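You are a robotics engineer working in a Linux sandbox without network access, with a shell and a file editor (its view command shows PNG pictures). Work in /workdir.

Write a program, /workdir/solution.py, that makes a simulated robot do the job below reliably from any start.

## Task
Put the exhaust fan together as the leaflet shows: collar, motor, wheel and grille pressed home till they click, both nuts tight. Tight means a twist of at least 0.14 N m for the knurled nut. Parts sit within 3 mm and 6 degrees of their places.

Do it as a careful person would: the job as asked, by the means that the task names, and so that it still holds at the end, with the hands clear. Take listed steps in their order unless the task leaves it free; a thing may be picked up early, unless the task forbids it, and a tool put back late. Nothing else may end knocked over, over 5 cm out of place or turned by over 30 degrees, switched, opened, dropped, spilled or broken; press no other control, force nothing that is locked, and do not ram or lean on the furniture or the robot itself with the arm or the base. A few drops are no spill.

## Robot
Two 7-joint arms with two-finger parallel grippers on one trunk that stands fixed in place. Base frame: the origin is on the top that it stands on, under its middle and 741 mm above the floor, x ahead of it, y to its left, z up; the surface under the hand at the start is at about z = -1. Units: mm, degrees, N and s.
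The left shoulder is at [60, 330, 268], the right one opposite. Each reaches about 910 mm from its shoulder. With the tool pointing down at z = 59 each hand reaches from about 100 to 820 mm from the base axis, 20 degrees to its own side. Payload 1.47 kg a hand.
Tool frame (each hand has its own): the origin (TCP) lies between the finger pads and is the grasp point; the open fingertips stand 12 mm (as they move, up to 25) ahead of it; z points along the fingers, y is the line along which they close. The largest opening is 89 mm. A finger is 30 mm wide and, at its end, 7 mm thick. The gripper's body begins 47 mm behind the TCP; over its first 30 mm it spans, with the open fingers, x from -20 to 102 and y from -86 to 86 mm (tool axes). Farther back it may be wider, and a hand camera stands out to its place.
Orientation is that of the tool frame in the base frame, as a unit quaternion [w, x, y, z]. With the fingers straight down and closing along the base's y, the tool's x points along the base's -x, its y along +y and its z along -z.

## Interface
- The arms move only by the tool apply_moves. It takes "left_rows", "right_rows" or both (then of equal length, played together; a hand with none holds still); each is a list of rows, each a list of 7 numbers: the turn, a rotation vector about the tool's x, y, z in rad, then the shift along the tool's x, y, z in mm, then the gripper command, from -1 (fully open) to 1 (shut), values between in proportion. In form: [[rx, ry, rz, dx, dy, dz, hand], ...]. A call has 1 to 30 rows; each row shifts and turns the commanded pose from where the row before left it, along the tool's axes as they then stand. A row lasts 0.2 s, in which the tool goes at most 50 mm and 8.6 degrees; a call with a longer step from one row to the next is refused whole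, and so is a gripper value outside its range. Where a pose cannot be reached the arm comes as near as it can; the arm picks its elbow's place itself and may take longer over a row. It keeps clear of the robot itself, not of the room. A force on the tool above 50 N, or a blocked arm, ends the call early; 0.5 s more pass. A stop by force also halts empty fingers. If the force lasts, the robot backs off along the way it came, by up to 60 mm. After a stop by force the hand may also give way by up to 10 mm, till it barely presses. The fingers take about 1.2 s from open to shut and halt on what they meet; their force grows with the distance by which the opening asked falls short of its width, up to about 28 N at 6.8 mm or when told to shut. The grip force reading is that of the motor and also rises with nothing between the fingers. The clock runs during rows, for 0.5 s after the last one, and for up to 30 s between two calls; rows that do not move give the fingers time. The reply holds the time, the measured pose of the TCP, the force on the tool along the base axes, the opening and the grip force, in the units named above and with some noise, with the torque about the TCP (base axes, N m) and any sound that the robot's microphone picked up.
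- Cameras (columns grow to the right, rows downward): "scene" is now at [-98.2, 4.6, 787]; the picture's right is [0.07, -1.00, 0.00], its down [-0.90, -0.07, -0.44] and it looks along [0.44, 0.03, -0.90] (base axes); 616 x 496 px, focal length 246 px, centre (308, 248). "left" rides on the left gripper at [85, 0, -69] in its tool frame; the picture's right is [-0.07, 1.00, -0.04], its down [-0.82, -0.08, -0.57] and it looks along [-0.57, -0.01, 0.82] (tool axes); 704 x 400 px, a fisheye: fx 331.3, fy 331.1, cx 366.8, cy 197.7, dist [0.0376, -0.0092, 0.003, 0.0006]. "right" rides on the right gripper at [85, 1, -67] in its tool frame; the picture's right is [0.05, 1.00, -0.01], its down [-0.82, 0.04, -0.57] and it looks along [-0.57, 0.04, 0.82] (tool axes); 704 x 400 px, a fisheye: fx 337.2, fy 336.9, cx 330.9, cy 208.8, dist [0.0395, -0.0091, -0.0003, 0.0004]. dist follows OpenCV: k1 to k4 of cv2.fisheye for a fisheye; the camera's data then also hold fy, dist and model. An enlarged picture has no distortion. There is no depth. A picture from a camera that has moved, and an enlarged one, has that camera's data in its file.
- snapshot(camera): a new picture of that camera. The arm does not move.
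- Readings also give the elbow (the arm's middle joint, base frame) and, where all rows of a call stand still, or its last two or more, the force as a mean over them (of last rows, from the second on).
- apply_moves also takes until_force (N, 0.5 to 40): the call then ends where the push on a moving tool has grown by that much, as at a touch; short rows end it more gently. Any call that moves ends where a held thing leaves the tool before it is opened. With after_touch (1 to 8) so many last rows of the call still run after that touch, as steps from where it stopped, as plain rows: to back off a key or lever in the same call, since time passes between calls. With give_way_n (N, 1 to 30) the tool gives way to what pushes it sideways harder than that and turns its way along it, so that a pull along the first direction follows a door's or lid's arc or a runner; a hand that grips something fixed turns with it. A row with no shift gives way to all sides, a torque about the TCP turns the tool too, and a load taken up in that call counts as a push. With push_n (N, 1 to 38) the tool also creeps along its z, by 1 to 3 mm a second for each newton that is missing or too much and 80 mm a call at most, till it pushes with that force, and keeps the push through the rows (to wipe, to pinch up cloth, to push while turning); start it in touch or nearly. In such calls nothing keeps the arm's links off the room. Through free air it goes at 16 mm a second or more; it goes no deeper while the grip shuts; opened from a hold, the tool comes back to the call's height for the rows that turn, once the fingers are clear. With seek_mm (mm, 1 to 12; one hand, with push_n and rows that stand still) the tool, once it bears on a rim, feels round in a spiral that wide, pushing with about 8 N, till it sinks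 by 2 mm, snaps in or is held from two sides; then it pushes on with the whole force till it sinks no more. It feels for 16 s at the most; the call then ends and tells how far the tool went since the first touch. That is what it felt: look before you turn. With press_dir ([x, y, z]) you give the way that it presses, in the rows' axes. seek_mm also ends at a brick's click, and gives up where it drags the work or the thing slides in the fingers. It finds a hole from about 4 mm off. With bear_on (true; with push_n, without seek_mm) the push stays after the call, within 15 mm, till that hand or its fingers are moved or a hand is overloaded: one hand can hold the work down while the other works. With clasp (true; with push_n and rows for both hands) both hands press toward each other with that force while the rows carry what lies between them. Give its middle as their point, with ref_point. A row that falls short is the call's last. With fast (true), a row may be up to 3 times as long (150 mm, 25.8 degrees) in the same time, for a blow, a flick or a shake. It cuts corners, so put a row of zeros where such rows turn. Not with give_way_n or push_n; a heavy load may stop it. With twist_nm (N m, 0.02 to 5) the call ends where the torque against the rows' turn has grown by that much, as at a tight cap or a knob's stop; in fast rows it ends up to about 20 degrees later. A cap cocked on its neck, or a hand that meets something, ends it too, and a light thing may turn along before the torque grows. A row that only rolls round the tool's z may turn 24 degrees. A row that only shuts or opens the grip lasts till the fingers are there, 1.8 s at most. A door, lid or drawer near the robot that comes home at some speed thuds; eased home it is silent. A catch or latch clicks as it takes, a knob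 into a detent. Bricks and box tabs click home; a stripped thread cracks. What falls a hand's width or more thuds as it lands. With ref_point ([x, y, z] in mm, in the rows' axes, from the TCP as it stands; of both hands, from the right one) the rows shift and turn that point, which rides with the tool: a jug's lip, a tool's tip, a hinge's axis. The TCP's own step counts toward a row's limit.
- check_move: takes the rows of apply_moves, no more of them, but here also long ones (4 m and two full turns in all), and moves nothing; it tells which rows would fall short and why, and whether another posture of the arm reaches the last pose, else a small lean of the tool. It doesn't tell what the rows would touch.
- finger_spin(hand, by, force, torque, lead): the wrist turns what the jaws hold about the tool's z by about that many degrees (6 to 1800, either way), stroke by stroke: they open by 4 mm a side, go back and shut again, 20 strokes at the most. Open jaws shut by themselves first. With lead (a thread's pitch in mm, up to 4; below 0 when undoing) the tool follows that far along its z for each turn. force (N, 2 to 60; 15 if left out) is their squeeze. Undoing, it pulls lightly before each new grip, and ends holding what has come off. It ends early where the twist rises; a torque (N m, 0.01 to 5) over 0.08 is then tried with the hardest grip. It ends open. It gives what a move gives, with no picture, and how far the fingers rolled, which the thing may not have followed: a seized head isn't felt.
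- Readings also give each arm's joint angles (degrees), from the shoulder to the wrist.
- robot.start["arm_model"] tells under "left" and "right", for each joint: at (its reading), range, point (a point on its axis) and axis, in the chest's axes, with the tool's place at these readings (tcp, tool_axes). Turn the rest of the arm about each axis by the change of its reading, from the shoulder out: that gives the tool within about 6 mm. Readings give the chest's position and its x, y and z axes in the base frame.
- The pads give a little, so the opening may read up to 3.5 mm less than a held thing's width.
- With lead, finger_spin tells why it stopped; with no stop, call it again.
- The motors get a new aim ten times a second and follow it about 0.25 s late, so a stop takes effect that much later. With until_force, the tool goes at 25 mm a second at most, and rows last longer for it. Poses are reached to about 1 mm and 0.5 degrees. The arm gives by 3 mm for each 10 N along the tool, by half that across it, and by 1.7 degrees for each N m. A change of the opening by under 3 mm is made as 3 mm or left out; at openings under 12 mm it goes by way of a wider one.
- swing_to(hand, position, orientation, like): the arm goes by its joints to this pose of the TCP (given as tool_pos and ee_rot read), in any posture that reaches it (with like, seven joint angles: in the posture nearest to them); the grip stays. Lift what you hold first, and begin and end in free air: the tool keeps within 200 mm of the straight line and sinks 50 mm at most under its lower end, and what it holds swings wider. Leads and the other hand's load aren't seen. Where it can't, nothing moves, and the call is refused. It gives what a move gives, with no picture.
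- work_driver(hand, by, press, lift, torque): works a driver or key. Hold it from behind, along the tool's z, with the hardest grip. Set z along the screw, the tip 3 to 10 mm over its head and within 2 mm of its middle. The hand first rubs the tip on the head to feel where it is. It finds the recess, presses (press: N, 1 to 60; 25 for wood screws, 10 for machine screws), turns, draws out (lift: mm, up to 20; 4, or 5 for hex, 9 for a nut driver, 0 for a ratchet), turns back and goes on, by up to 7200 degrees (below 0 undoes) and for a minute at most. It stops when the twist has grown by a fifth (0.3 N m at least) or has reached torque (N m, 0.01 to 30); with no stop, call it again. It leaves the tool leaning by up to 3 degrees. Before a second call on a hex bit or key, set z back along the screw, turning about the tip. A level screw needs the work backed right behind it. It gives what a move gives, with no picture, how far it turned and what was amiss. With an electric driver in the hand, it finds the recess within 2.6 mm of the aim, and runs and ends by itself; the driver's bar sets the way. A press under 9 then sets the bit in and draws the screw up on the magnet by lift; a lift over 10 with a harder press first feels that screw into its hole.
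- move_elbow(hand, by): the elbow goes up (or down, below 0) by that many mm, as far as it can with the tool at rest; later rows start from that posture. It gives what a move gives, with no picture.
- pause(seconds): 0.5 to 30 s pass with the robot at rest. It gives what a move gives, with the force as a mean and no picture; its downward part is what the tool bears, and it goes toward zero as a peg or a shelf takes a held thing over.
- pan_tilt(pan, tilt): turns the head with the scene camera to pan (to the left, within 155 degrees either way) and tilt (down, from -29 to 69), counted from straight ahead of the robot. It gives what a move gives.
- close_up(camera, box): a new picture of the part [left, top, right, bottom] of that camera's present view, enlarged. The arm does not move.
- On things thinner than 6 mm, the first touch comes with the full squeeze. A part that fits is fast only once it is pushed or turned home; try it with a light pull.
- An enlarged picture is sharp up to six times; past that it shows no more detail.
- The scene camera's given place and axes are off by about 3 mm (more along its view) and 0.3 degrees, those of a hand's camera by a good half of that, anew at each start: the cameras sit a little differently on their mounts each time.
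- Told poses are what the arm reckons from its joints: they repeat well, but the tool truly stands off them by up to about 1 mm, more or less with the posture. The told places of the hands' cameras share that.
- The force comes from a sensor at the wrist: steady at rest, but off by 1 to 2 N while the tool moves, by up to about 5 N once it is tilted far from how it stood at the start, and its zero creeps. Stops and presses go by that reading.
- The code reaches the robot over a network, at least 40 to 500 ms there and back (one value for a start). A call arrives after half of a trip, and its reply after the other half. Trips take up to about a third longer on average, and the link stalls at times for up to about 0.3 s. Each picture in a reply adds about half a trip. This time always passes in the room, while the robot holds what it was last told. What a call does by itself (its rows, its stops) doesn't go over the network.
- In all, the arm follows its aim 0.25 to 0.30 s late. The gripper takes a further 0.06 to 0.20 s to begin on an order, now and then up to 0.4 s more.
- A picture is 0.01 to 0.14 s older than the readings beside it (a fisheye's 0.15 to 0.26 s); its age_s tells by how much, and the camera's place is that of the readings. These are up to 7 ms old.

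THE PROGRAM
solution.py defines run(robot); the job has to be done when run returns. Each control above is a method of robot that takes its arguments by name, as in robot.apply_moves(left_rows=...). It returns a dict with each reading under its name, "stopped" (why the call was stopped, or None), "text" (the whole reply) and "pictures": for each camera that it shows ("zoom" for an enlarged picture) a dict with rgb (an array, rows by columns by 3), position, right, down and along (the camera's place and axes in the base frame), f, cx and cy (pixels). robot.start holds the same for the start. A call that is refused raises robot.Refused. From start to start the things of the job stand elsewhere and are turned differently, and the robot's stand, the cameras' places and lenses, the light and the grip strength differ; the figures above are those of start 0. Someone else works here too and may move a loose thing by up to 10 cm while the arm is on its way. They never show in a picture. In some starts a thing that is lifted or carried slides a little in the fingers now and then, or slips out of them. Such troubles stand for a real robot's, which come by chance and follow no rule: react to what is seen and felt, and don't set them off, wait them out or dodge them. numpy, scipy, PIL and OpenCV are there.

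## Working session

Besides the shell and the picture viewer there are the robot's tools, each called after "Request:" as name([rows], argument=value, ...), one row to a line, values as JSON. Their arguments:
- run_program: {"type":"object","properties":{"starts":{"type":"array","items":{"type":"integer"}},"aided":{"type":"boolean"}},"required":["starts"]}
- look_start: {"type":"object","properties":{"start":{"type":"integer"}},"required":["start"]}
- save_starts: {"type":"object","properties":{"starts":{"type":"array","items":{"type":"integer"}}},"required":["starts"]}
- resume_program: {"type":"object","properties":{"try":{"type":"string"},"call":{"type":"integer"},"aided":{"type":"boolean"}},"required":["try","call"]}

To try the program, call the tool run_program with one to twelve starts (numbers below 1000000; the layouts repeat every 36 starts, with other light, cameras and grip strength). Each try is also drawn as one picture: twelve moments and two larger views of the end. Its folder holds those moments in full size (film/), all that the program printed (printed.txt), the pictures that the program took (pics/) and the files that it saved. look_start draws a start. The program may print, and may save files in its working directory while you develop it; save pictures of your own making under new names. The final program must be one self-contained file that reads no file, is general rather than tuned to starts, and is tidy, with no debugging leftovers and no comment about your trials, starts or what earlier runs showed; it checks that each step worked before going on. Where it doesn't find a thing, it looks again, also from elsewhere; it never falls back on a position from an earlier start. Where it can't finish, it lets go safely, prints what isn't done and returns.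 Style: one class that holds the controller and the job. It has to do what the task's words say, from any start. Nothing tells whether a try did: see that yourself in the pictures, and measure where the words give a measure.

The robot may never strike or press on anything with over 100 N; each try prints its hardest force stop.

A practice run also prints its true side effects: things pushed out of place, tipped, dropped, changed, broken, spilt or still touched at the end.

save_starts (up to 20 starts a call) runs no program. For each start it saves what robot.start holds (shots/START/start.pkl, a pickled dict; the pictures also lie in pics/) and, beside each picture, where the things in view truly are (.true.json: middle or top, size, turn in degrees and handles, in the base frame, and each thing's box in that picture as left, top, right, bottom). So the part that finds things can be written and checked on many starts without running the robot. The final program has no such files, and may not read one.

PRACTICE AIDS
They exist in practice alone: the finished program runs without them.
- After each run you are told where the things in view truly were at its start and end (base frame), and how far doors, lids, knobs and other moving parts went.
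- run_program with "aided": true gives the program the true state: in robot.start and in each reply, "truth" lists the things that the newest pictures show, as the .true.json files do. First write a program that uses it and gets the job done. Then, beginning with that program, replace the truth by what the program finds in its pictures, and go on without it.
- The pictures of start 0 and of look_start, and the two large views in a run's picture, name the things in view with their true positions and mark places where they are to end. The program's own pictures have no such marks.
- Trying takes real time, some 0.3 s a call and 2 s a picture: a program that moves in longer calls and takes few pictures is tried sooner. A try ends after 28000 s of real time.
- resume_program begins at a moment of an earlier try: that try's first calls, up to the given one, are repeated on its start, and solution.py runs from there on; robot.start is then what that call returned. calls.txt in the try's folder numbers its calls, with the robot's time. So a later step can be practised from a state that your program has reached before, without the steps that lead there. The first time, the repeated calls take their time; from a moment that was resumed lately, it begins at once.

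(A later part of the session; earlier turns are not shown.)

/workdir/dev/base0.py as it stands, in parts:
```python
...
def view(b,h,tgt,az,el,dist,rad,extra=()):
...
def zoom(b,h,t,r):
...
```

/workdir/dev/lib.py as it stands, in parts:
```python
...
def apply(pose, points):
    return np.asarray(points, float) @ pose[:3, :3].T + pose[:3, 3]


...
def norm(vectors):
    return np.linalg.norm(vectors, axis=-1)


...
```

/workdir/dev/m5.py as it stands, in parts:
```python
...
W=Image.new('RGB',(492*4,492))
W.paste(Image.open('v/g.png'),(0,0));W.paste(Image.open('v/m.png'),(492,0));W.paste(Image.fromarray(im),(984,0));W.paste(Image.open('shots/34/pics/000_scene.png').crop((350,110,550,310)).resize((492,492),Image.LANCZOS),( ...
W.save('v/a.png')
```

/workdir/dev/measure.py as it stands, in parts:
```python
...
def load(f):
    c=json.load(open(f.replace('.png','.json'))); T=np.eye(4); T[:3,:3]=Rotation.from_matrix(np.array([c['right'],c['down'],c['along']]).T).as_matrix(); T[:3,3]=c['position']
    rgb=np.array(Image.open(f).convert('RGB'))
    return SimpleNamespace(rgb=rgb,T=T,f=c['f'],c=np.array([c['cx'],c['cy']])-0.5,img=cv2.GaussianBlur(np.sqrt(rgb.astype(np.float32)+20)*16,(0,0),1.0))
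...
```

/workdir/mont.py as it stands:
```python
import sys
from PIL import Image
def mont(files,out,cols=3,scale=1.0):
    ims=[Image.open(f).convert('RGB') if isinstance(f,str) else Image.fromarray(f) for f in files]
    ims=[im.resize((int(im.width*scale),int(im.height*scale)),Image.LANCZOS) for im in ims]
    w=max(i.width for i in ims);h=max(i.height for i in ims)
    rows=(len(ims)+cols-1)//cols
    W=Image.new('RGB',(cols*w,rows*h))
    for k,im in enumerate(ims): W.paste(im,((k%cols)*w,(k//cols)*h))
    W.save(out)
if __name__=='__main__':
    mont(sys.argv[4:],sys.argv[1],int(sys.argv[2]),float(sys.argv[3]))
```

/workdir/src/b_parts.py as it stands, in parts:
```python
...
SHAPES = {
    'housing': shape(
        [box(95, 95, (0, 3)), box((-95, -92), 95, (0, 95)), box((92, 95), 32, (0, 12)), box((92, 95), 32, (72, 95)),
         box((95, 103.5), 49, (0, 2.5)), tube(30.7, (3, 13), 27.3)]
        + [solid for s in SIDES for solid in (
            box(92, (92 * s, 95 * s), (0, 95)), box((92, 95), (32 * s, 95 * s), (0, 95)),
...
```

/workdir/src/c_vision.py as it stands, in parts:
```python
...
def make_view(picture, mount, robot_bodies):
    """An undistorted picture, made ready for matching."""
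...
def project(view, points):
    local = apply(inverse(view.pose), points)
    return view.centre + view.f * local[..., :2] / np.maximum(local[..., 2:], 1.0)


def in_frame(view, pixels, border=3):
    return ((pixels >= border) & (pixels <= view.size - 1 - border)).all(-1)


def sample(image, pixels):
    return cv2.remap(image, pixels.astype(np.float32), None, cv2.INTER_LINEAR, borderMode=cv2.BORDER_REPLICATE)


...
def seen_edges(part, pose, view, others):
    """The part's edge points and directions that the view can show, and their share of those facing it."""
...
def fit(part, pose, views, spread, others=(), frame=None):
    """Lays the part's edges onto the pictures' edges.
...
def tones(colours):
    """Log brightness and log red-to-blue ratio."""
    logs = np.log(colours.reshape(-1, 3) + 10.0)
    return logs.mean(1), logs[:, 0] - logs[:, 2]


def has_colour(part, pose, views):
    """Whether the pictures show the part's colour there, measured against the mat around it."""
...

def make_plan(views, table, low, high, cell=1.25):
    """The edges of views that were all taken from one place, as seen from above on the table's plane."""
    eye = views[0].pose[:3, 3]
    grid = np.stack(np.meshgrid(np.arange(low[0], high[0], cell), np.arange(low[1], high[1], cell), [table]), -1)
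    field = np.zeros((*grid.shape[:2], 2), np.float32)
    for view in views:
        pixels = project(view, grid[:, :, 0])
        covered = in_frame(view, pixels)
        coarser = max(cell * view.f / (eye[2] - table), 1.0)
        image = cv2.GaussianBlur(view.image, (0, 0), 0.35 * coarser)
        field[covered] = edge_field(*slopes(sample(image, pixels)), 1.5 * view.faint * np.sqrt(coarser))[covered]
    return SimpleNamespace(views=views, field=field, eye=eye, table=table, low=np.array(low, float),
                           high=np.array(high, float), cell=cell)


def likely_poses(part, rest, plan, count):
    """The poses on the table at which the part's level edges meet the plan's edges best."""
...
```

```bash
cd /workdir && tail -32 solution.py; ls runs/008_start3 runs/008_start3/pics; cat runs/008_start3/pics/003_zoom.json 2>/dev/null; cat runs/008_start3/calls.txt; cat shots/3/pics/000_scene.true.json | python3 -c "
import json,sys
d=json.load(sys.stdin)
print(type(d))
for t in (d if isinstance(d,list) else d.values()): print(t)"
```

```text
            (points[:, 4], foot(4, 6), 58), (foot(4, 6), points[:, 6], 42)]


def clearance(bodies, points, radii=0.0, enough=60.0):
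    """The least gap between each row of balls and the bodies; gaps beyond enough count as enough."""
    radii = np.broadcast_to(radii, points.shape[:-1])
    gaps = np.full(points.shape[:-1], enough)
    for solids, pose in bodies:
        local = apply(inverse(pose), points)
        low, high = np.min([s.low for s in solids], 0), np.max([s.high for s in solids], 0)
        near = np.maximum(low - local, local - high).max(-1) < radii + gaps
        gaps[near] = np.minimum(gaps[near], distance(solids, local[near]) - radii[near])
    return gaps.min(-1)
import pickle
def run(robot):
    st=robot.start; chest=shift(*st['chest position']); rec=dict(start={k:v for k,v in st.items() if k!='pictures'},pics=[])
    for h,s in (('left',1),('right',-1)):
        arm=make_arm(st['arm_model'][h],chest)
        T=shift(*arm.shoulder[:2],560)@turn('z',20*s)@shift(340)@turn('x',180)
        q,ok=solve(arm,[T]); x,y,z,w=Rotation.from_matrix(T[:3,:3]).as_quat()
        try: r=robot.swing_to(hand=h,position=T[:3,3].tolist(),orientation=[w,x,y,z],like=q[0].tolist()); print(r['clock'],r[h+'_joint angles'],q.round(),r['stopped'])
        except robot.Refused as e: print('REF',e)
    r=robot.pan_tilt(pan=0,tilt=62); r=robot.pause(seconds=.5); rec['state']=r
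    p=robot.snapshot(camera='scene')['pictures']['scene']
    uv=lens_pixels(p,apply(inverse(camera_pose(p)),[[-130,-600,0],[-130,600,0],[150,-680,80],[150,680,80],[1030,0,50],[760,0,270]]))
    lo,hi=np.maximum(uv.min(0),0),np.minimum(uv.max(0),[616,496]); print(lo,hi)
    for i in range(3):
        for j in range(2):
            a=lo+(hi-lo)*[i/3,j/2]-3; b=lo+(hi-lo)*[(i+1)/3,(j+1)/2]+3
            robot.close_up(camera='scene',box=[int(v) for v in np.clip([*a,*b],0,[616,496,616,496])])
    for h in ('left','right'): robot.close_up(camera=h,box=[150,10,550,390])
    pickle.dump(rec,open('rec.pkl','wb'))
runs/008_start3:
calls.txt
film
film.png
pics
printed.txt
rec.pkl
solution.py

runs/008_start3/pics:
000_left.json
000_left.png
000_right.json
000_right.png
000_scene.json
000_scene.png
006_scene.json
006_scene.png
007_zoom.json
007_zoom.png
008_zoom.json
008_zoom.png
009_zoom.json
009_zoom.png
010_zoom.json
010_zoom.png
011_zoom.json
011_zoom.png
012_zoom.json
012_zoom.png
013_zoom.json
013_zoom.png
014_zoom.json
014_zoom.png
1 3.6 s swing_to
2 7.1 s swing_to
3 8.4 s pan_tilt
4 9.4 s pause
5 9.5 s snapshot
6 9.5 s close_up
7 9.6 s close_up
8 9.7 s close_up
9 9.8 s close_up
10 9.8 s close_up
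11 9.9 s close_up
12 10.0 s close_up
13 10.1 s close_up
<class 'dict'>
0.0
[{'name': 'fan housing', 'centre': [174.0, 97.0, 46.0], 'size': [198.0, 190.0, 107.0], 'yaw': 80.0, 'tilt': 0, 'foot_top_z': [-8.0, 99.0], 'box': [273, 223, 359, 308]}, {'name': 'damper flap', 'centre': [255.0, -284.0, 44.0], 'size': [10.0, 76.0, 88.0], 'yaw': -72.0, 'tilt': 1, 'foot_top_z': [0.0, 88.0], 'box': [437, 268, 451, 295]}, {'name': 'inlet plate', 'centre': [527.0, -207.0, 4.0], 'size': [190.0, 190.0, 23.0], 'yaw': 128.0, 'tilt': 0, 'foot_top_z': [-8.0, 15.0], 'box': [389, 187, 460, 242]}, {'name': 'duct collar', 'centre': [55.0, 473.0, 26.0], 'size': [68.0, 90.0, 100.0], 'yaw': 68.0, 'tilt': 90, 'foot_top_z': [-8.0, 60.0], 'box': [177, 253, 208, 285]}, {'name': 'fan motor', 'centre': [311.0, 338.0, 20.0], 'size': [53.0, 53.0, 56.0], 'yaw': -50.0, 'tilt': 0, 'foot_top_z': [-8.0, 48.0], 'box': [257, 206, 273, 223]}, {'name': 'blower wheel', 'centre': [171.0, -142.0, 15.0], 'size': [108.0, 108.0, 46.0], 'yaw': 170.0, 'tilt': 0, 'foot_top_z': [-8.0, 38.0], 'box': [367, 275, 407, 314]}, {'name': 'knurled nut', 'centre': [348.0, 57.0, 1.0], 'size': [22.0, 22.0, 17.0], 'yaw': 5.0, 'tilt': 0, 'foot_top_z': [-8.0, 9.0], 'box': [338, 226, 345, 234]}, {'name': 'knurled nut', 'centre': [399.0, 190.0, 1.0], 'size': [22.0, 22.0, 17.0], 'yaw': 48.0, 'tilt': 0, 'foot_top_z': [-8.0, 9.0], 'box': [308, 204, 315, 212]}, {'name': 'fan grille', 'centre': [288.0, 566.0, 20.0], 'size': [200.0, 200.0, 56.0], 'yaw': 75.0, 'tilt': 0, 'foot_top_z': [-8.0, 48.0]}, {'name': 'leaflet', 'centre': [609.0, 242.0, 125.0], 'size': [420.0, 193.0, 265.0], 'yaw': -87.0, 'tilt': 0, 'foot_top_z': [-8.0, 257.0], 'box': [260, 82, 381, 195]}]
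```

```bash
cd /workdir && python3 mont.py v/a.png 3 0.8 $(ls runs/008_start3/pics/*.png | grep -v '/000_')
```

```text
(no output)
```

View /workdir/v/a.png

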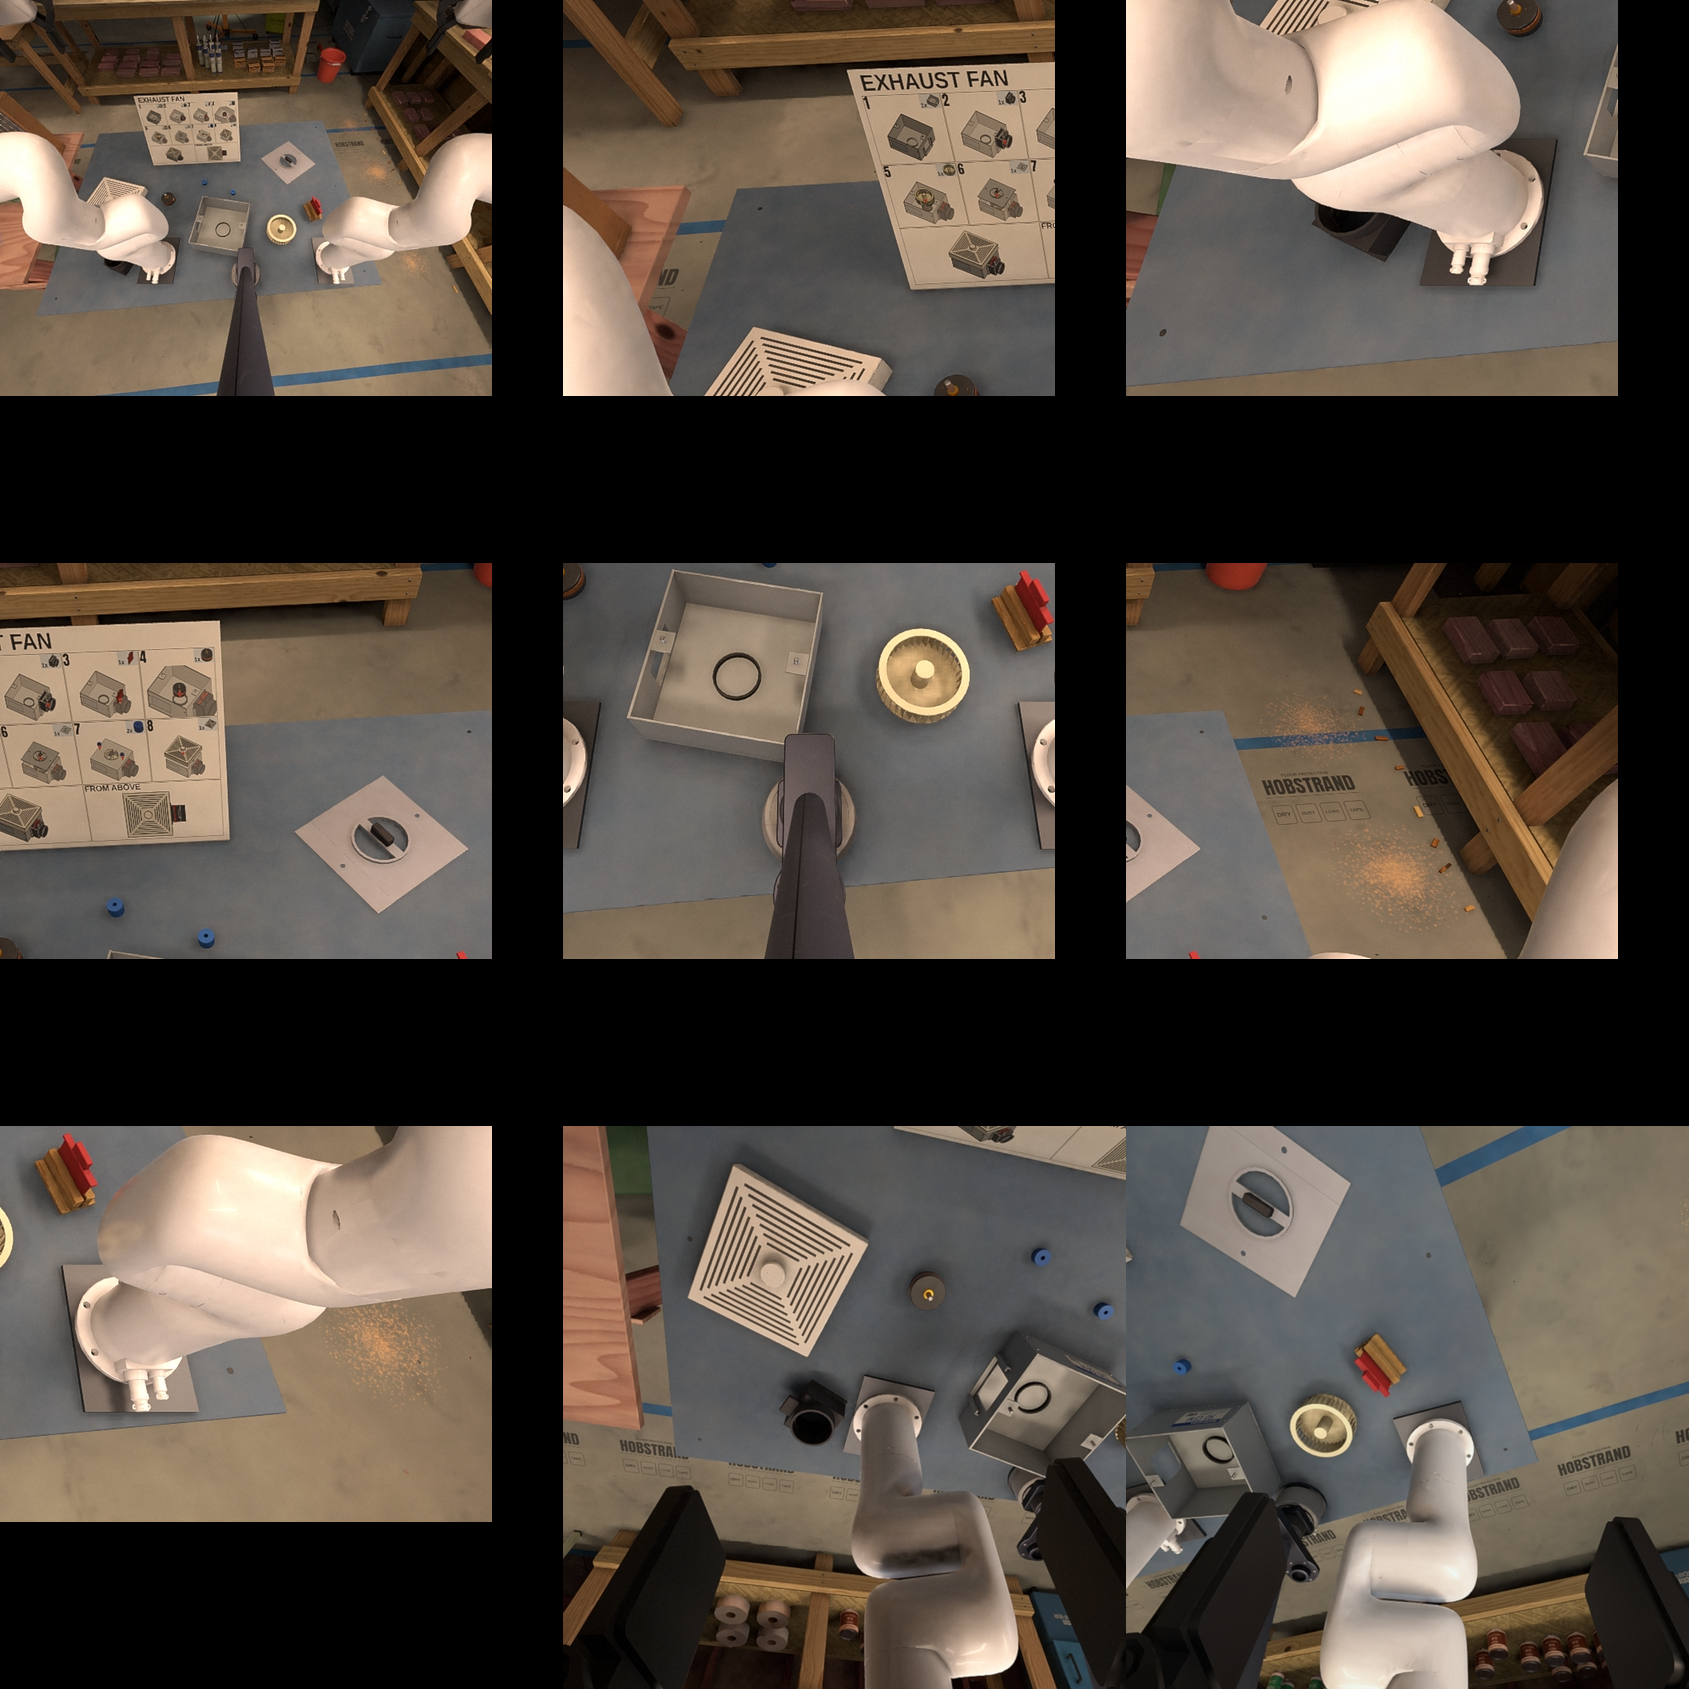

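```bash
cd /workdir && cat runs/008_start3/pics/013_zoom.json; cat > dev/t_survey.py <<'EOF'
import sys,json,glob,pickle,time
sys.path.insert(0,'/workdir')
exec(''.join(open(f).read() for f in sorted(glob.glob('/workdir/src/[a-d]_*.py'))))
from PIL import Image
from mont import mont
np.set_printoptions(precision=2,suppress=True,linewidth=200)
def load(f):
    p=json.load(open(f.replace('.png','.json'))); p['rgb']=np.array(Image.open(f).convert('RGB')); return p
TN={'housing':'fan housing','collar':'duct collar','flap':'damper flap','block':'damper flap','motor':'fan motor','wheel':'blower wheel','plate':'inlet plate','nut':'knurled nut','grille':'fan grille','leaflet':'leaflet'}
def draw(view,items,k=1):
    im=cv2.resize(view.rgb,None,fx=k,fy=k,interpolation=cv2.INTER_CUBIC)
    for part,pose in items:
        pts,_,_=seen_edges(part,pose,view,[])
        for u,v in (project(view,apply(pose,pts))+.5)*k-.5: 
            im[int(round(v)),int(round(u))]=(0,255,0)
    return im
if __name__=='__main__':
  for n in sys.argv[1:]:
    fs=sorted(glob.glob(f'/workdir/runs/008_start{n}/pics/*zoom.png'))
    tr=list(json.load(open(f'/workdir/shots/{n}/pics/000_scene.true.json')).values())[1]
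    t=time.time(); views=[make_view(load(f),np.eye(4),[]) for f in fs]; print('views',time.time()-t,[round(v.faint,2) for v in views])
    for vs in (views[:6],views[6:7],views[7:8]):
        t=time.time(); plan=make_plan(vs,-5,(-150,-720),(1000,720)); print('plan',time.time()-t)
        for name,part in SHAPES.items():
            if name=='flap': continue
            rest=part.rests[1 if name in('collar','leaflet') else 0]
            t=time.time(); c=likely_poses(part,rest,plan,5); t1=time.time()-t
            out=[]
            for p in c:
                col=has_colour(part,p,vs)
                f=fit(part,p,vs,[4,4,3,.01,.01,4 if part.repeat else .01])
                mid=apply(f.pose,part.middle)
                e=min(norm(mid[:2]-x['centre'][:2]) for x in tr if x['name']==TN[name]) if any(x['name']==TN[name] for x in tr) else -1
                out.append(f"{'*' if e<25 else ' '}{e:4.0f} {'C' if col else '-'} {f.score:.2f}/{f.seen:.2f}")
            print(f'{name:8s} {t1:.2f} {time.time()-t-t1:.2f}',' |'.join(out))
EOF
python3 dev/t_survey.py 3
```

```text
{"position": [459.1, 470.3, 627.4], "right": [0.2402, -0.9706, -0.0148], "down": [-0.8362, -0.2147, 0.5047], "along": [-0.493, -0.1089, -0.8631], "f": 506.8, "cx": 372.6, "cy": 336.8, "age_s": 0.197}views 0.2550168037414551 [2.86, 1.98, 2.15, 2.14, 3.14, 1.92, 2.88, 1.71]
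plan 0.6808602809906006
housing  1.47 0.78 *   8 C 0.74/1.00 |  378 C 0.31/1.00 |  330 C 0.16/1.00 |  432 C 0.25/1.00 |  578 C 0.46/1.00
collar   4.93 0.44   778 - 0.29/1.00 |  793 - 0.27/1.00 |  781 - 0.27/1.00 |  775 - 0.23/1.00 |  612 - 0.27/1.00
block    3.22 0.24   865 - 0.59/1.00 |  858 - 0.59/1.00 |  833 - 0.54/1.00 |  936 - 0.52/1.00 |  853 - 0.58/1.00
motor    0.13 0.30 *   2 C 0.77/1.00 |  283 - 0.44/1.00 |*   1 C 0.78/1.00 |  558 - 0.38/1.00 |  584 - 0.35/1.00
wheel    0.08 0.30 *   3 C 0.88/1.00 |  220 - 0.34/1.00 |  204 C 0.30/1.00 |  142 - 0.17/1.00 |  727 C 0.25/1.00
plate    0.75 0.33 *   5 C 0.83/1.00 |  461 C 0.44/1.00 |  444 C 0.38/1.00 |  500 - 0.43/1.00 |  487 C 0.39/1.00
nut      0.12 0.16 *   2 C 0.91/1.00 |*   2 C 0.91/1.00 |  262 - 0.57/1.00 |  631 - 0.41/1.00 |  452 - 0.53/1.00
grille   0.10 0.44 *   3 C 0.44/1.00 |   94 C 0.11/1.00 | 1069 C 0.10/1.00 |  481 C 0.18/1.00 |  503 C 0.16/1.00
leaflet  3.54 0.32 *  23 C 0.80/1.00 |   69 C 0.55/1.00 |  103 C 0.62/1.00 |  460 C 0.09/1.00 |  456 - 0.29/1.00
plan 0.16524958610534668
housing  1.48 0.30 *   8 C 0.60/0.95 |  480 C 0.29/1.00 |   72 C 0.19/1.00 |  397 C 0.28/1.00 |   46 C 0.23/0.89
collar   5.30 0.27 *   1 C 0.56/1.00 |*  15 C 0.40/1.00 |*  21 C 0.52/1.00 |*  15 C 0.41/1.00 |  257 - 0.45/1.00
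block    3.32 0.18   827 - 0.50/1.00 |  883 - 0.55/1.00 |  851 - 0.48/1.00 |  843 - 0.49/1.00 |  790 - 0.63/1.00
motor    0.12 0.18 *   1 C 0.72/1.00 |  262 - 0.34/1.00 |  264 - 0.34/1.00 |  226 - 0.41/1.00 |  239 - 0.36/1.00
wheel    0.08 0.20   722 - 0.45/1.00 |  723 - 0.44/1.00 |  488 C 0.28/1.00 |  488 C 0.28/1.00 |  609 - 0.27/1.00
plate    0.79 0.26   803 C 0.56/1.00 |  816 C 0.54/1.00 |  822 C 0.54/1.00 |  483 C 0.35/1.00 |  848 - 0.25/1.00
nut      0.12 0.16 *   1 C 0.86/1.00 |*   2 C 0.89/1.00 |  452 - 0.30/1.00 |  474 - 0.39/1.00 |  445 - 0.42/1.00
grille   0.10 0.31 *   1 C 0.98/1.00 |  310 C 0.14/1.00 |  472 C 0.17/1.00 |  253 - 0.12/1.00 |  150 - 0.14/1.00
leaflet  3.34 0.21   541 C 0.20/0.68 |  493 C 0.11/1.00 |  559 - 0.29/0.63 |  527 C 0.17/0.71 |  453 C 0.13/1.00
plan 0.1644887924194336
housing  1.61 0.33 *   9 C 0.53/0.98 |  332 C 0.19/1.00 |   98 C 0.19/1.00 |  669 C 0.20/1.00 |   99 C 0.19/1.00
collar   4.88 0.23   662 - 0.28/1.00 |  655 - 0.28/1.00 |  678 - 0.24/1.00 |  668 - 0.29/1.00 |  842 - 0.33/1.00
block    3.28 0.19 *   5 C 0.69/1.00 |  449 - 0.42/1.00 |  443 - 0.46/1.00 |  427 - 0.45/1.00 |  439 - 0.46/1.00
motor    0.13 0.20   294 - 0.32/1.00 |  297 - 0.32/1.00 |  493 - 0.33/1.00 |  478 - 0.32/1.00 |  517 - 0.36/1.00
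wheel    0.08 0.22 *   3 C 0.84/1.00 |   34 C 0.35/1.00 |  216 C 0.31/1.00 |  230 C 0.28/1.00 |  227 - 0.34/1.00
plate    0.75 0.22 *   4 C 0.89/0.92 |  451 C 0.37/1.00 |  494 C 0.21/1.00 |  372 C 0.25/1.00 |  284 C 0.18/1.00
nut      0.12 0.16 *   6 C 0.90/1.00 |  262 - 0.60/1.00 |  266 - 0.54/1.00 |  377 - 0.24/1.00 |  452 - 0.40/1.00
grille   0.11 0.31   521 C 0.23/1.00 |  721 C 0.16/1.00 |  932 C 0.16/1.00 |  827 - 0.16/1.00 |  656 - 0.15/1.00
leaflet  3.36 0.42   516 - 0.21/1.00 |  561 - 0.17/1.00 |  493 - 0.19/1.00 |  722 C 0.15/1.00 | 1049 - 0.35/0.38
```

```bash
cd /workdir && python3 mont.py v/a.png 3 0.9 $(ls runs/008_start{4,6,16,34,32,14,20}/pics/006_scene.png)
```

```text
(no output)
```

View /workdir/v/a.png

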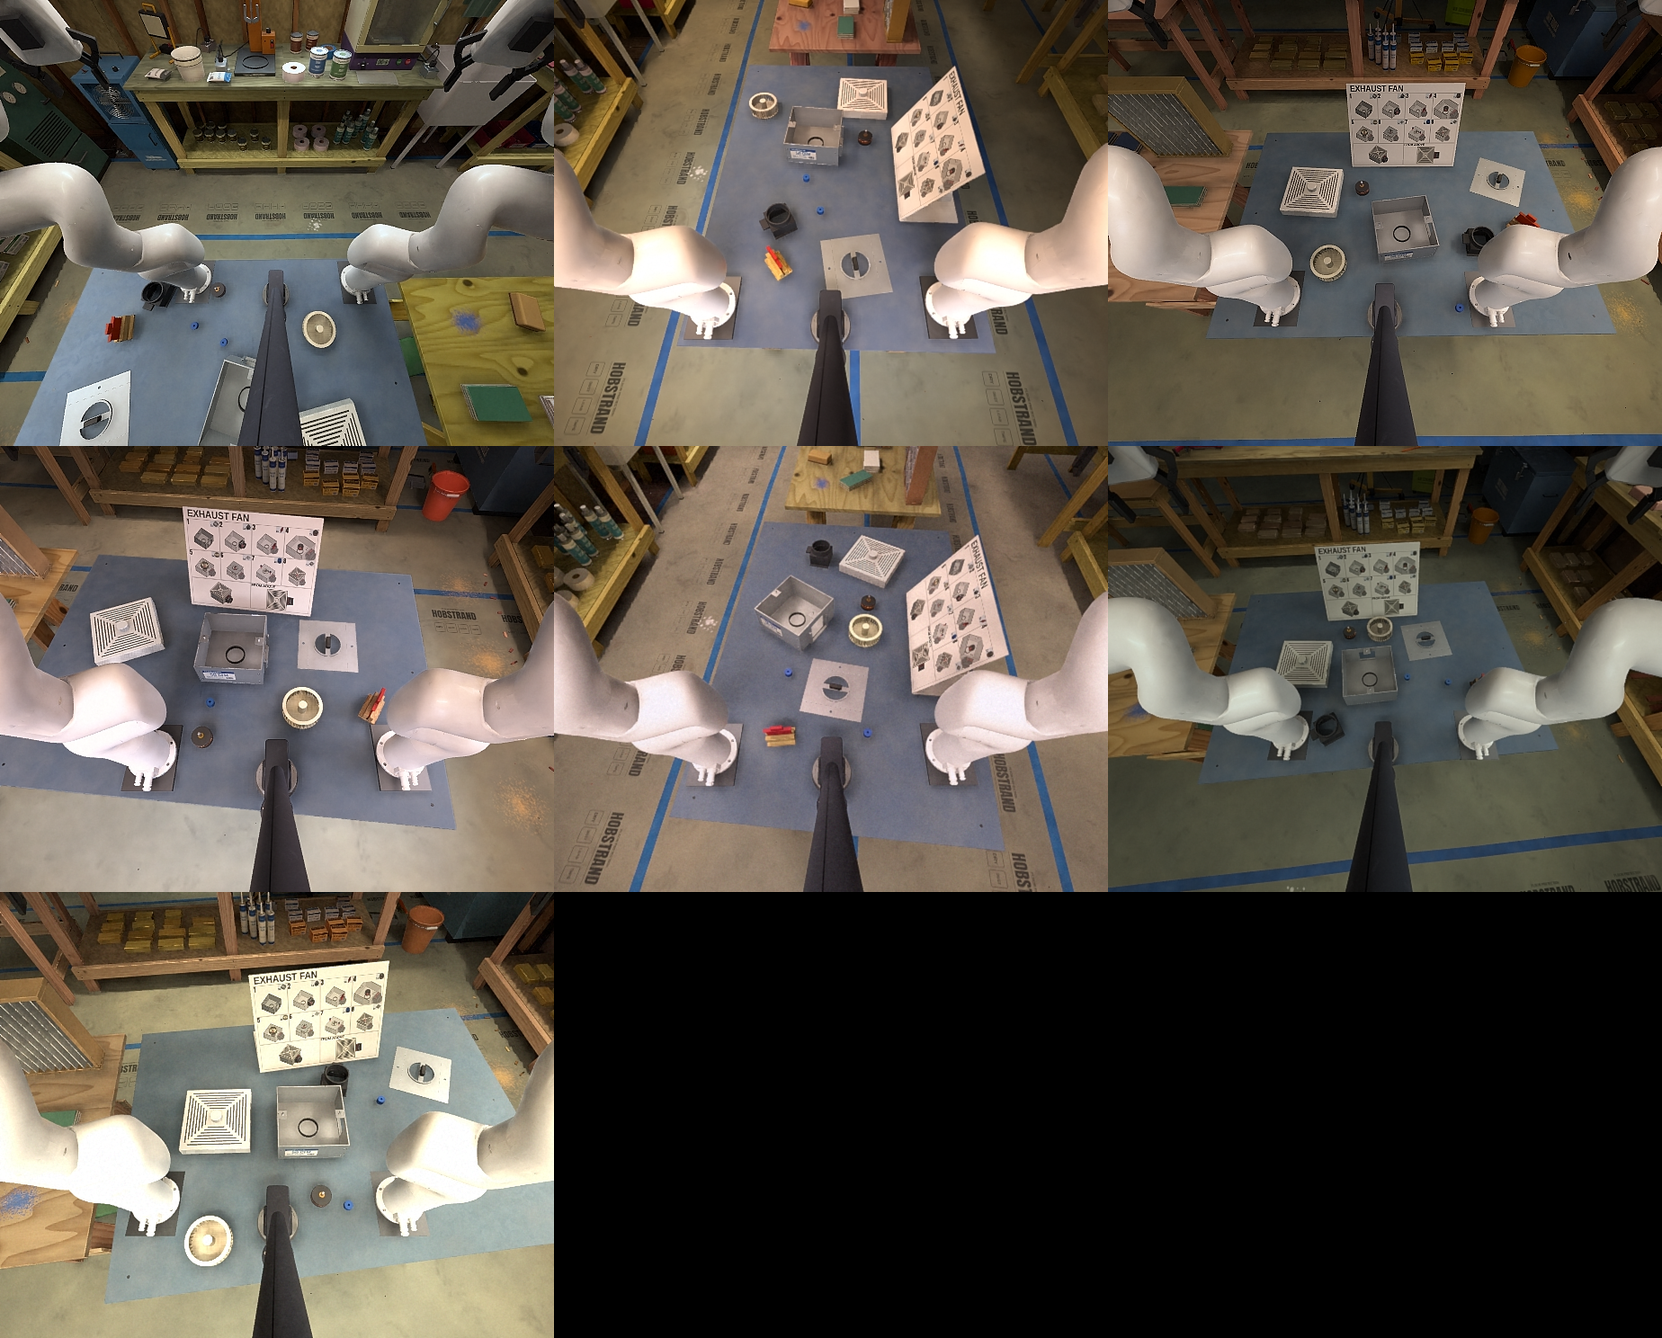

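```bash
cd /workdir && python3 - <<'EOF'
import re
s=open('src/c_vision.py').read()
s=s.replace('''def make_plan(views''','''def mat_points(view):
    """Points of the table's plane at which the view shows the blue mat that the robot stands on."""
    ticks = np.arange(-1400.0, 1400.0, 10.0)
    grid = np.stack(np.meshgrid(ticks, ticks, [0.0]), -1)[:, :, 0]
    pixels = project(view, grid)
    shown = in_frame(view, pixels)
    light, warmth = (t.reshape(shown.shape) for t in tones(sample(cv2.blur(view.rgb, (3, 3)), pixels)))
    near = shown & (norm(grid) < 350)
    bluest = near & (warmth <= np.percentile(warmth[near], 25))
    alike = (np.abs(warmth - np.median(warmth[bluest])) < 0.11) & (np.abs(light - np.median(light[bluest])) < 0.4)
    patches = cv2.morphologyEx((shown & alike).astype(np.uint8), cv2.MORPH_OPEN, np.ones((5, 5), np.uint8))
    groups = cv2.connectedComponents(cv2.dilate(patches, np.ones((35, 35), np.uint8)))[1]
    return grid[(patches > 0) & (groups == np.median(groups[bluest]))][:, :2].astype(np.float32)


def make_plan(views''')
open('src/c_vision.py','w').write(s)
EOF
cat > dev/t_mat.py <<'EOF'
from t_survey import *
ims=[]
for f in sorted(glob.glob('/workdir/runs/008*/pics/006_scene.png'))+sorted(glob.glob('/workdir/shots/*/pics/000_scene.png')):
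    p=load(f)
    if 'shots' in f: p=pickle.load(open(f.replace('pics/000_scene.png','start.pkl'),'rb'))['pictures']['scene']
    v=make_view(p,np.eye(4),[]); pts=mat_points(v)
    if not len(pts): print(f,'none'); continue
    r=cv2.minAreaRect(pts)
    print(f.split('/')[3],np.round(r[0]),np.round(r[1]),round(r[2]),end=' | ')
    im=v.rgb.copy(); b=np.c_[cv2.boxPoints(r),np.zeros(4)]
    e=np.concatenate([np.linspace(b[i],b[(i+1)%4],200) for i in range(4)]); uv=project(v,e)
    for u in uv[in_frame(v,uv)]: cv2.circle(im,tuple(u.astype(int)),2,(255,0,0),-1)
    ims.append(im)
mont(ims,'/workdir/v/a.png',8,.36)
EOF
cd dev && python3 t_mat.py
```

```text
008_start14 [-135.  165.] [1210.  550.] 90 | 008_start16 [555.  55.] [1210.  670.] 0 | 008_start20 [370. -75.] [1190.  840.] 90 | 008_start3 [339. 143.] [ 837. 1202.] 5 | 008_start32 [359. 135.] [1209.  841.] 85 | 008_start34 [461. -59.] [ 833. 1203.] 85 | 008_start4 [375.  38.] [ 849. 1221.] 5 | 008_start6 [ 313. -151.] [ 843. 1212.] 7 | 0 [367.  54.] [ 841. 1200.] 5 | 1 [350. 197.] [ 836. 1559.] 6 | 10 [388. 164.] [1579.  844.] 85 | 11 [360. -10.] [1200.  840.] 90 | 12 [470. -57.] [ 825. 1200.] 86 | 122 [380. -45.] [ 843. 1447.] 1 | 13 [288.  57.] [ 786. 1529.] 12 | 130 [534. -69.] [ 841. 1207.] 83 | 14 [-209.  195.] [ 690. 1293.] 12 | 15 [351.  98.] [ 836. 1202.] 5 | 16 [550.  50.] [ 680. 1200.] 90 | 17 [341. 298.] [1565.  792.] 83 | 18 [348. -19.] [1204.  830.] 86 | 19 [338. 231.] [ 842. 1219.] 3 | 2 [335.  30.] [ 845. 1209.] 3 | 20 [370. -75.] [1190.  840.] 90 | 21 [523.  65.] [1207.  833.] 6 | Traceback (most recent call last):
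  File "/workdir/dev/t_mat.py", line 6, in <module>
    v=make_view(p,np.eye(4),[]); pts=mat_points(v)
                                     ~~~~~~~~~~^^^
  File "<string>", line 479, in mat_points
    return _quantile_unchecked(
        a, q, axis, out, overwrite_input, method, keepdims, weights)
    return _ureduce(a,
                    func=_quantile_ureduce_func,
    ...<5 lines>...
                    overwrite_input=overwrite_input,
                    method=method)
    r = func(a, **kwargs)
    result = _quantile(arr,
                       quantiles=q,
    ...<2 lines>...
                       out=out,
                       weights=wgt)
    slices_having_nans = np.isnan(arr[-1, ...])
                                  ~~~^^^^^^^^^
IndexError: index -1 is out of bounds for axis 0 with size 0
```

View /workdir/v/a.png

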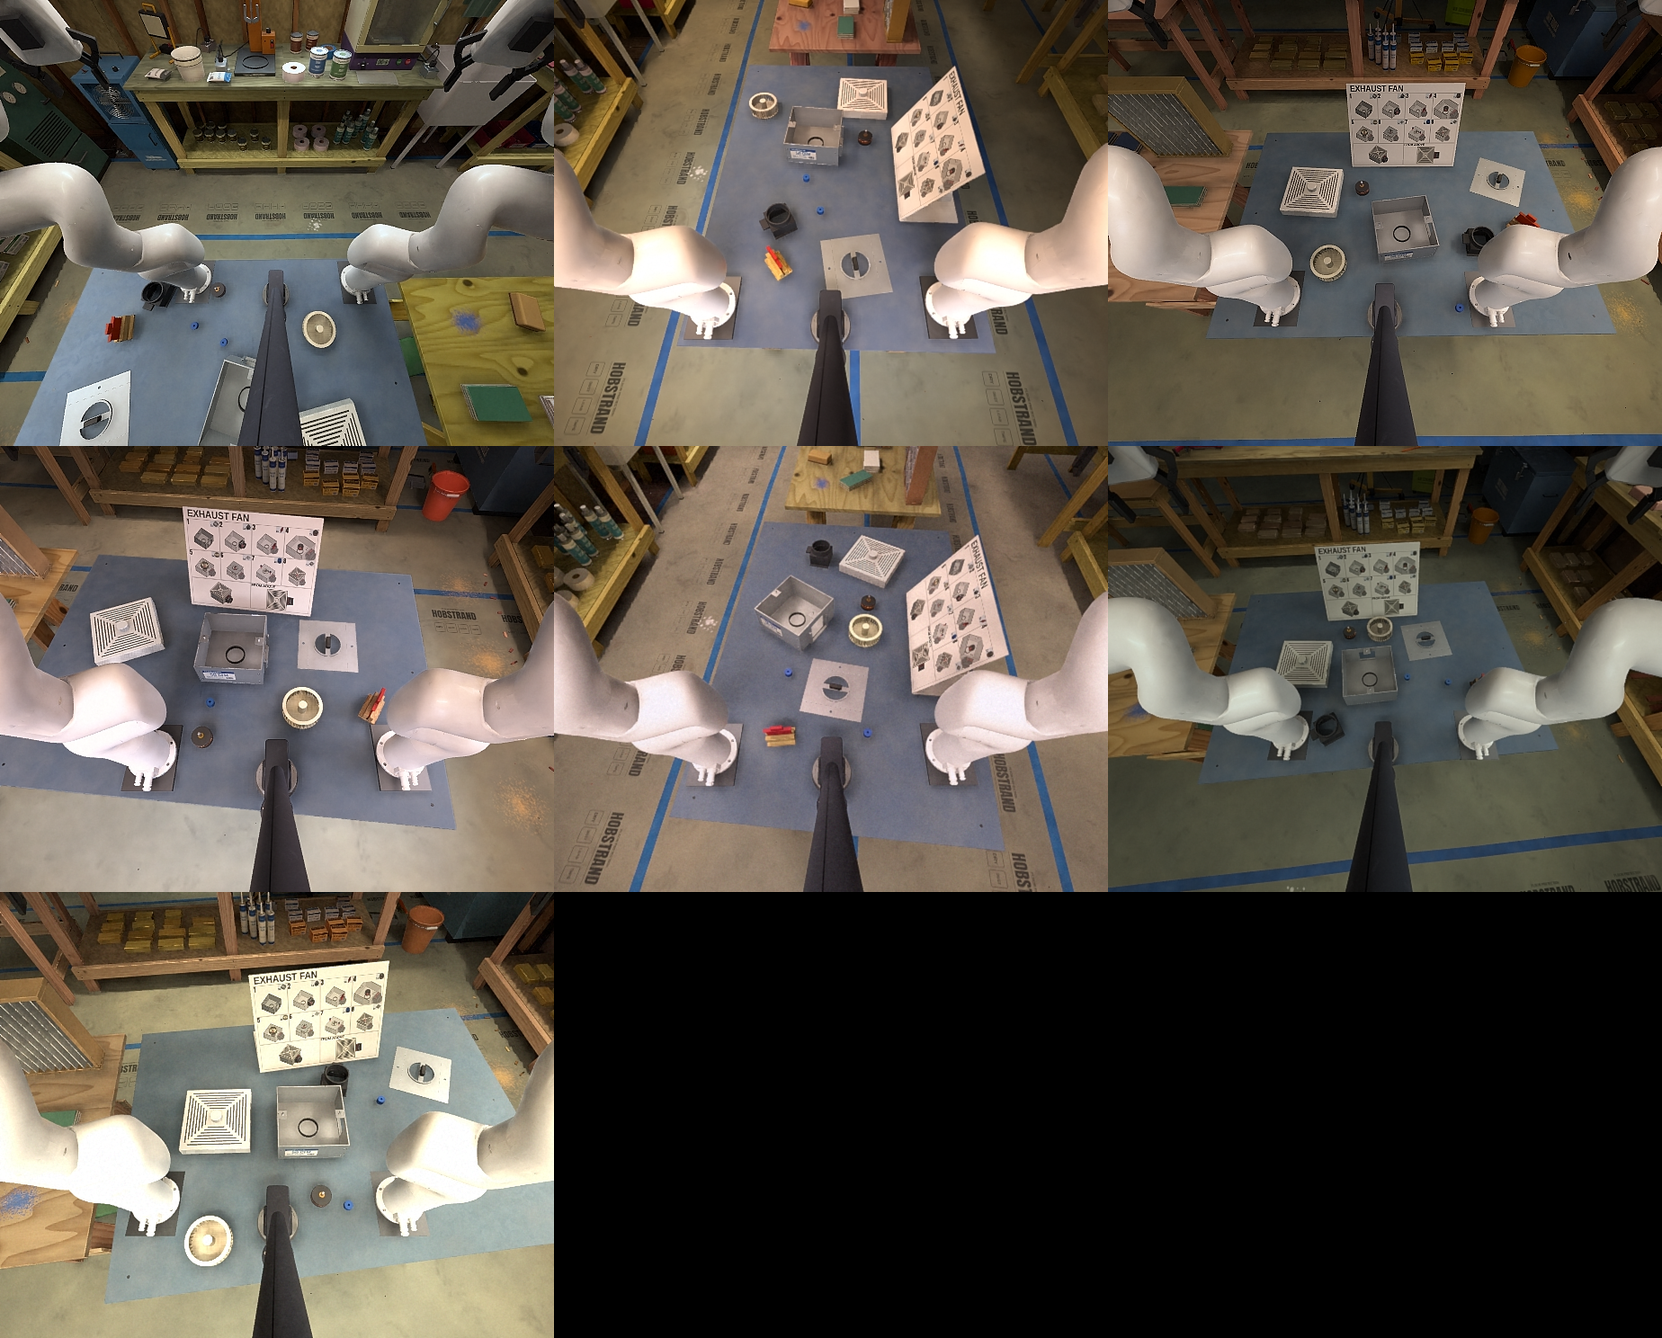

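```bash
cd /workdir && python3 - <<'EOF'
s=open('src/c_vision.py').read()
a=s.index("    near = shown & (norm(grid) < 350)"); b=s.index("def make_plan(views")
s=s[:a]+'''    near = norm(grid) < 350
    bluest = near & (warmth <= np.percentile(warmth[near], 25))
    alike = (np.abs(warmth - np.median(warmth[bluest])) < 0.11) & (np.abs(light - np.median(light[bluest])) < 0.4)
    patches = cv2.morphologyEx((shown & alike).astype(np.uint8), cv2.MORPH_OPEN, np.ones((5, 5), np.uint8))
    _, labels, sizes, _ = cv2.connectedComponentsWithStats(patches)
    patches[sizes[labels, cv2.CC_STAT_AREA] < 200] = 0
    groups = cv2.connectedComponents(cv2.dilate(patches, np.ones((31, 31), np.uint8)))[1]
    return grid[(patches > 0) & (groups == np.median(groups[bluest]))][:, :2].astype(np.float32)


'''+s[b:]
open('src/c_vision.py','w').write(s)
EOF
cd dev && python3 t_mat.py | tr '|' '\n' | awk '{printf "%s | ", $0}' | sed 's/  */ /g'
```

```text
008_start14 [-135. 165.] [1210. 550.] 90 | 008_start16 [555. 50.] [ 680. 1210.] 90 | 008_start20 [370. -75.] [1190. 840.] 90 | 008_start3 [338. 143.] [ 837. 1202.] 5 | 008_start32 [359. 135.] [1209. 841.] 85 | 008_start34 [461. -59.] [ 833. 1203.] 85 | 008_start4 [375. 37.] [ 847. 1222.] 5 | 008_start6 [ 313. -151.] [ 843. 1212.] 7 | 0 [367. 54.] [ 841. 1200.] 5 | 1 [370. 23.] [ 837. 1207.] 6 | 10 [374. -15.] [1216. 845.] 85 | 11 [360. -10.] [1200. 840.] 90 | 12 [470. -57.] [ 825. 1200.] 86 | 122 [ 384. -222.] [ 845. 1088.] 1 | 13 [ 289. -125.] [ 722. 1279.] 21 | 130 [534. -69.] [ 841. 1207.] 83 | 14 [-209. 195.] [ 690. 1293.] 12 | 15 [351. 98.] [ 836. 1202.] 5 | 16 [550. 50.] [ 680. 1200.] 90 | 17 [320. 118.] [1201. 792.] 83 | 18 [348. -19.] [1204. 830.] 86 | 19 [338. 231.] [ 842. 1219.] 3 | 2 [335. 30.] [ 845. 1209.] 3 | 20 [370. -75.] [1190.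 840.] 90 | 21 [523. 65.] [1206. 832.] 7 | /workdir/shots/22/pics/000_scene.png none | 23 [345. -92.] [ 834. 1211.] 5 | 24 [370. -47.] [ 839. 1209.] 6 | 25 [356. -59.] [ 839. 1208.] 3 | 26 [345. -50.] [ 829. 1196.] 4 | 27 [365. 67.] [ 823. 1195.] 1 | 28 [357. -22.] [1220. 850.] 87 | 29 [557. -13.] [1213. 832.] 3 | 3 [337. 146.] [ 836. 1205.] 5 | 30 [376. 97.] [1208. 836.] 87 | 31 [545. 0.] [ 820. 1230.] 90 | 32 [357. 136.] [1209. 839.] 85 | 33 [343. 174.] [ 842. 1215.] 1 | 34 [459. -59.] [ 833. 1198.] 85 | 35 [190. 25.] [550. 520.] 90 | 36 [357. 101.] [ 844. 1105.] 6 | 4 [370. 39.] [ 842. 1223.] 4 | 43 [536. 44.] [1218. 837.] 6 | 5 [357. 3.] [1222. 852.] 85 | 50 [-254. 169.] [ 791. 1202.] 1 | 58 [530. -50.] [ 832. 1205.] 85 | 6 [ 312. -150.] [ 843. 1212.] 7 | 7 [533. 39.] [1208. 832.] 6 | 8 [361. 193.] [1203. 837.] 85 | 86 [-208. 170.] [ 692. 1256.] 6 | 9 [ 346. -114.] [ 831. 1206.] 4 | 94 [522. -62.] [ 829. 1197.] 84 | | 
```

```bash
cd /workdir && python3 -c "
import pickle
r=pickle.load(open('runs/008_start3/rec.pkl','rb'))
m=r['start']['arm_model']['left']; print(m['range']); print(r['state']['text']); print(r['start'].keys())
import json,glob
for n in (3,14,16,20):
    p=json.load(open(f'runs/008_start{n}/pics/006_scene.json')); print(p)
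"
```

```text
[[-175.0, 175.0], [-116.0, 118.0], [-175.0, 175.0], [-3.0, 181.0], [-175.0, 175.0], [-95.0, 178.0], [-175.0, 175.0]]
clock: 9.4
left_tool_pos: [379.4, 446.9, 559.9]
left_ee_rot: [0.001, 0.985, 0.174, 0.001]
left_contact_force: [0.1, 0.4, -0.5]
left_mean force: [0.07, 0.36, -0.45]
left_ft_torque: [-0.05, 0.01, 0.0]
left_gripper_width: 88.8
left_finger_force: 0.1
left_joint angles: [-25.6, -8.6, 4.3, 68.0, 0.8, 120.5, -0.7]
left_elbow: [69.2, 329.9, 566.1]
right_tool_pos: [379.0, -445.9, 559.9]
right_ee_rot: [0.0, 0.985, -0.175, 0.002]
right_contact_force: [0.2, -0.1, 0.2]
right_mean force: [0.27, -0.22, 0.21]
right_ft_torque: [0.02, 0.03, -0.01]
right_gripper_width: 88.8
right_finger_force: 0.1
right_joint angles: [-20.2, -8.8, 0.1, 68.2, 0.1, 120.4, 0.2]
right_elbow: [67.0, -331.9, 565.8]
chest position: [0.0, 0.2, 268.2]
chest axes: [[1.0, 0.0, 0.0], [0.0, 1.0, 0.0], [0.0, 0.0, 1.0]]
head pan, tilt: [0.1, 62.1]
dict_keys(['stopped', 'text', 'clock', 'left_tool_pos', 'left_ee_rot', 'left_contact_force', 'left_ft_torque', 'left_gripper_width', 'left_finger_force', 'left_joint angles', 'left_elbow', 'right_tool_pos', 'right_ee_rot', 'right_contact_force', 'right_ft_torque', 'right_gripper_width', 'right_finger_force', 'right_joint angles', 'right_elbow', 'chest position', 'chest axes', 'head pan, tilt', 'truth', 'arm_model'])
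{'position': [-95.8, 0.0, 789.2], 'right': [0.0009, -1.0, 0.0], 'down': [-0.8834, -0.0008, -0.4686], 'along': [0.4686, 0.0004, -0.8834], 'f': 253.3, 'cx': 308.0, 'cy': 248.0, 'age_s': 0.017}
{'position': [-95.6, 0.1, 789.3], 'right': [0.0017, -1.0, 0.0], 'down': [-0.8829, -0.0015, -0.4696], 'along': [0.4696, 0.0008, -0.8829], 'f': 206.4, 'cx': 308.0, 'cy': 248.0, 'age_s': 0.024}
{'position': [-95.5, 0.0, 789.4], 'right': [0.0007, -1.0, 0.0], 'down': [-0.8822, -0.0006, -0.4709], 'along': [0.4709, 0.0003, -0.8822], 'f': 303.9, 'cx': 308.0, 'cy': 248.0, 'age_s': 0.043}
{'position': [-95.8, 0.0, 789.2], 'right': [-0.0004, -1.0, 0.0], 'down': [-0.8839, 0.0004, -0.4676], 'along': [0.4676, -0.0002, -0.8839], 'f': 271.3, 'cx': 308.0, 'cy': 248.0, 'age_s': 0.018}
```

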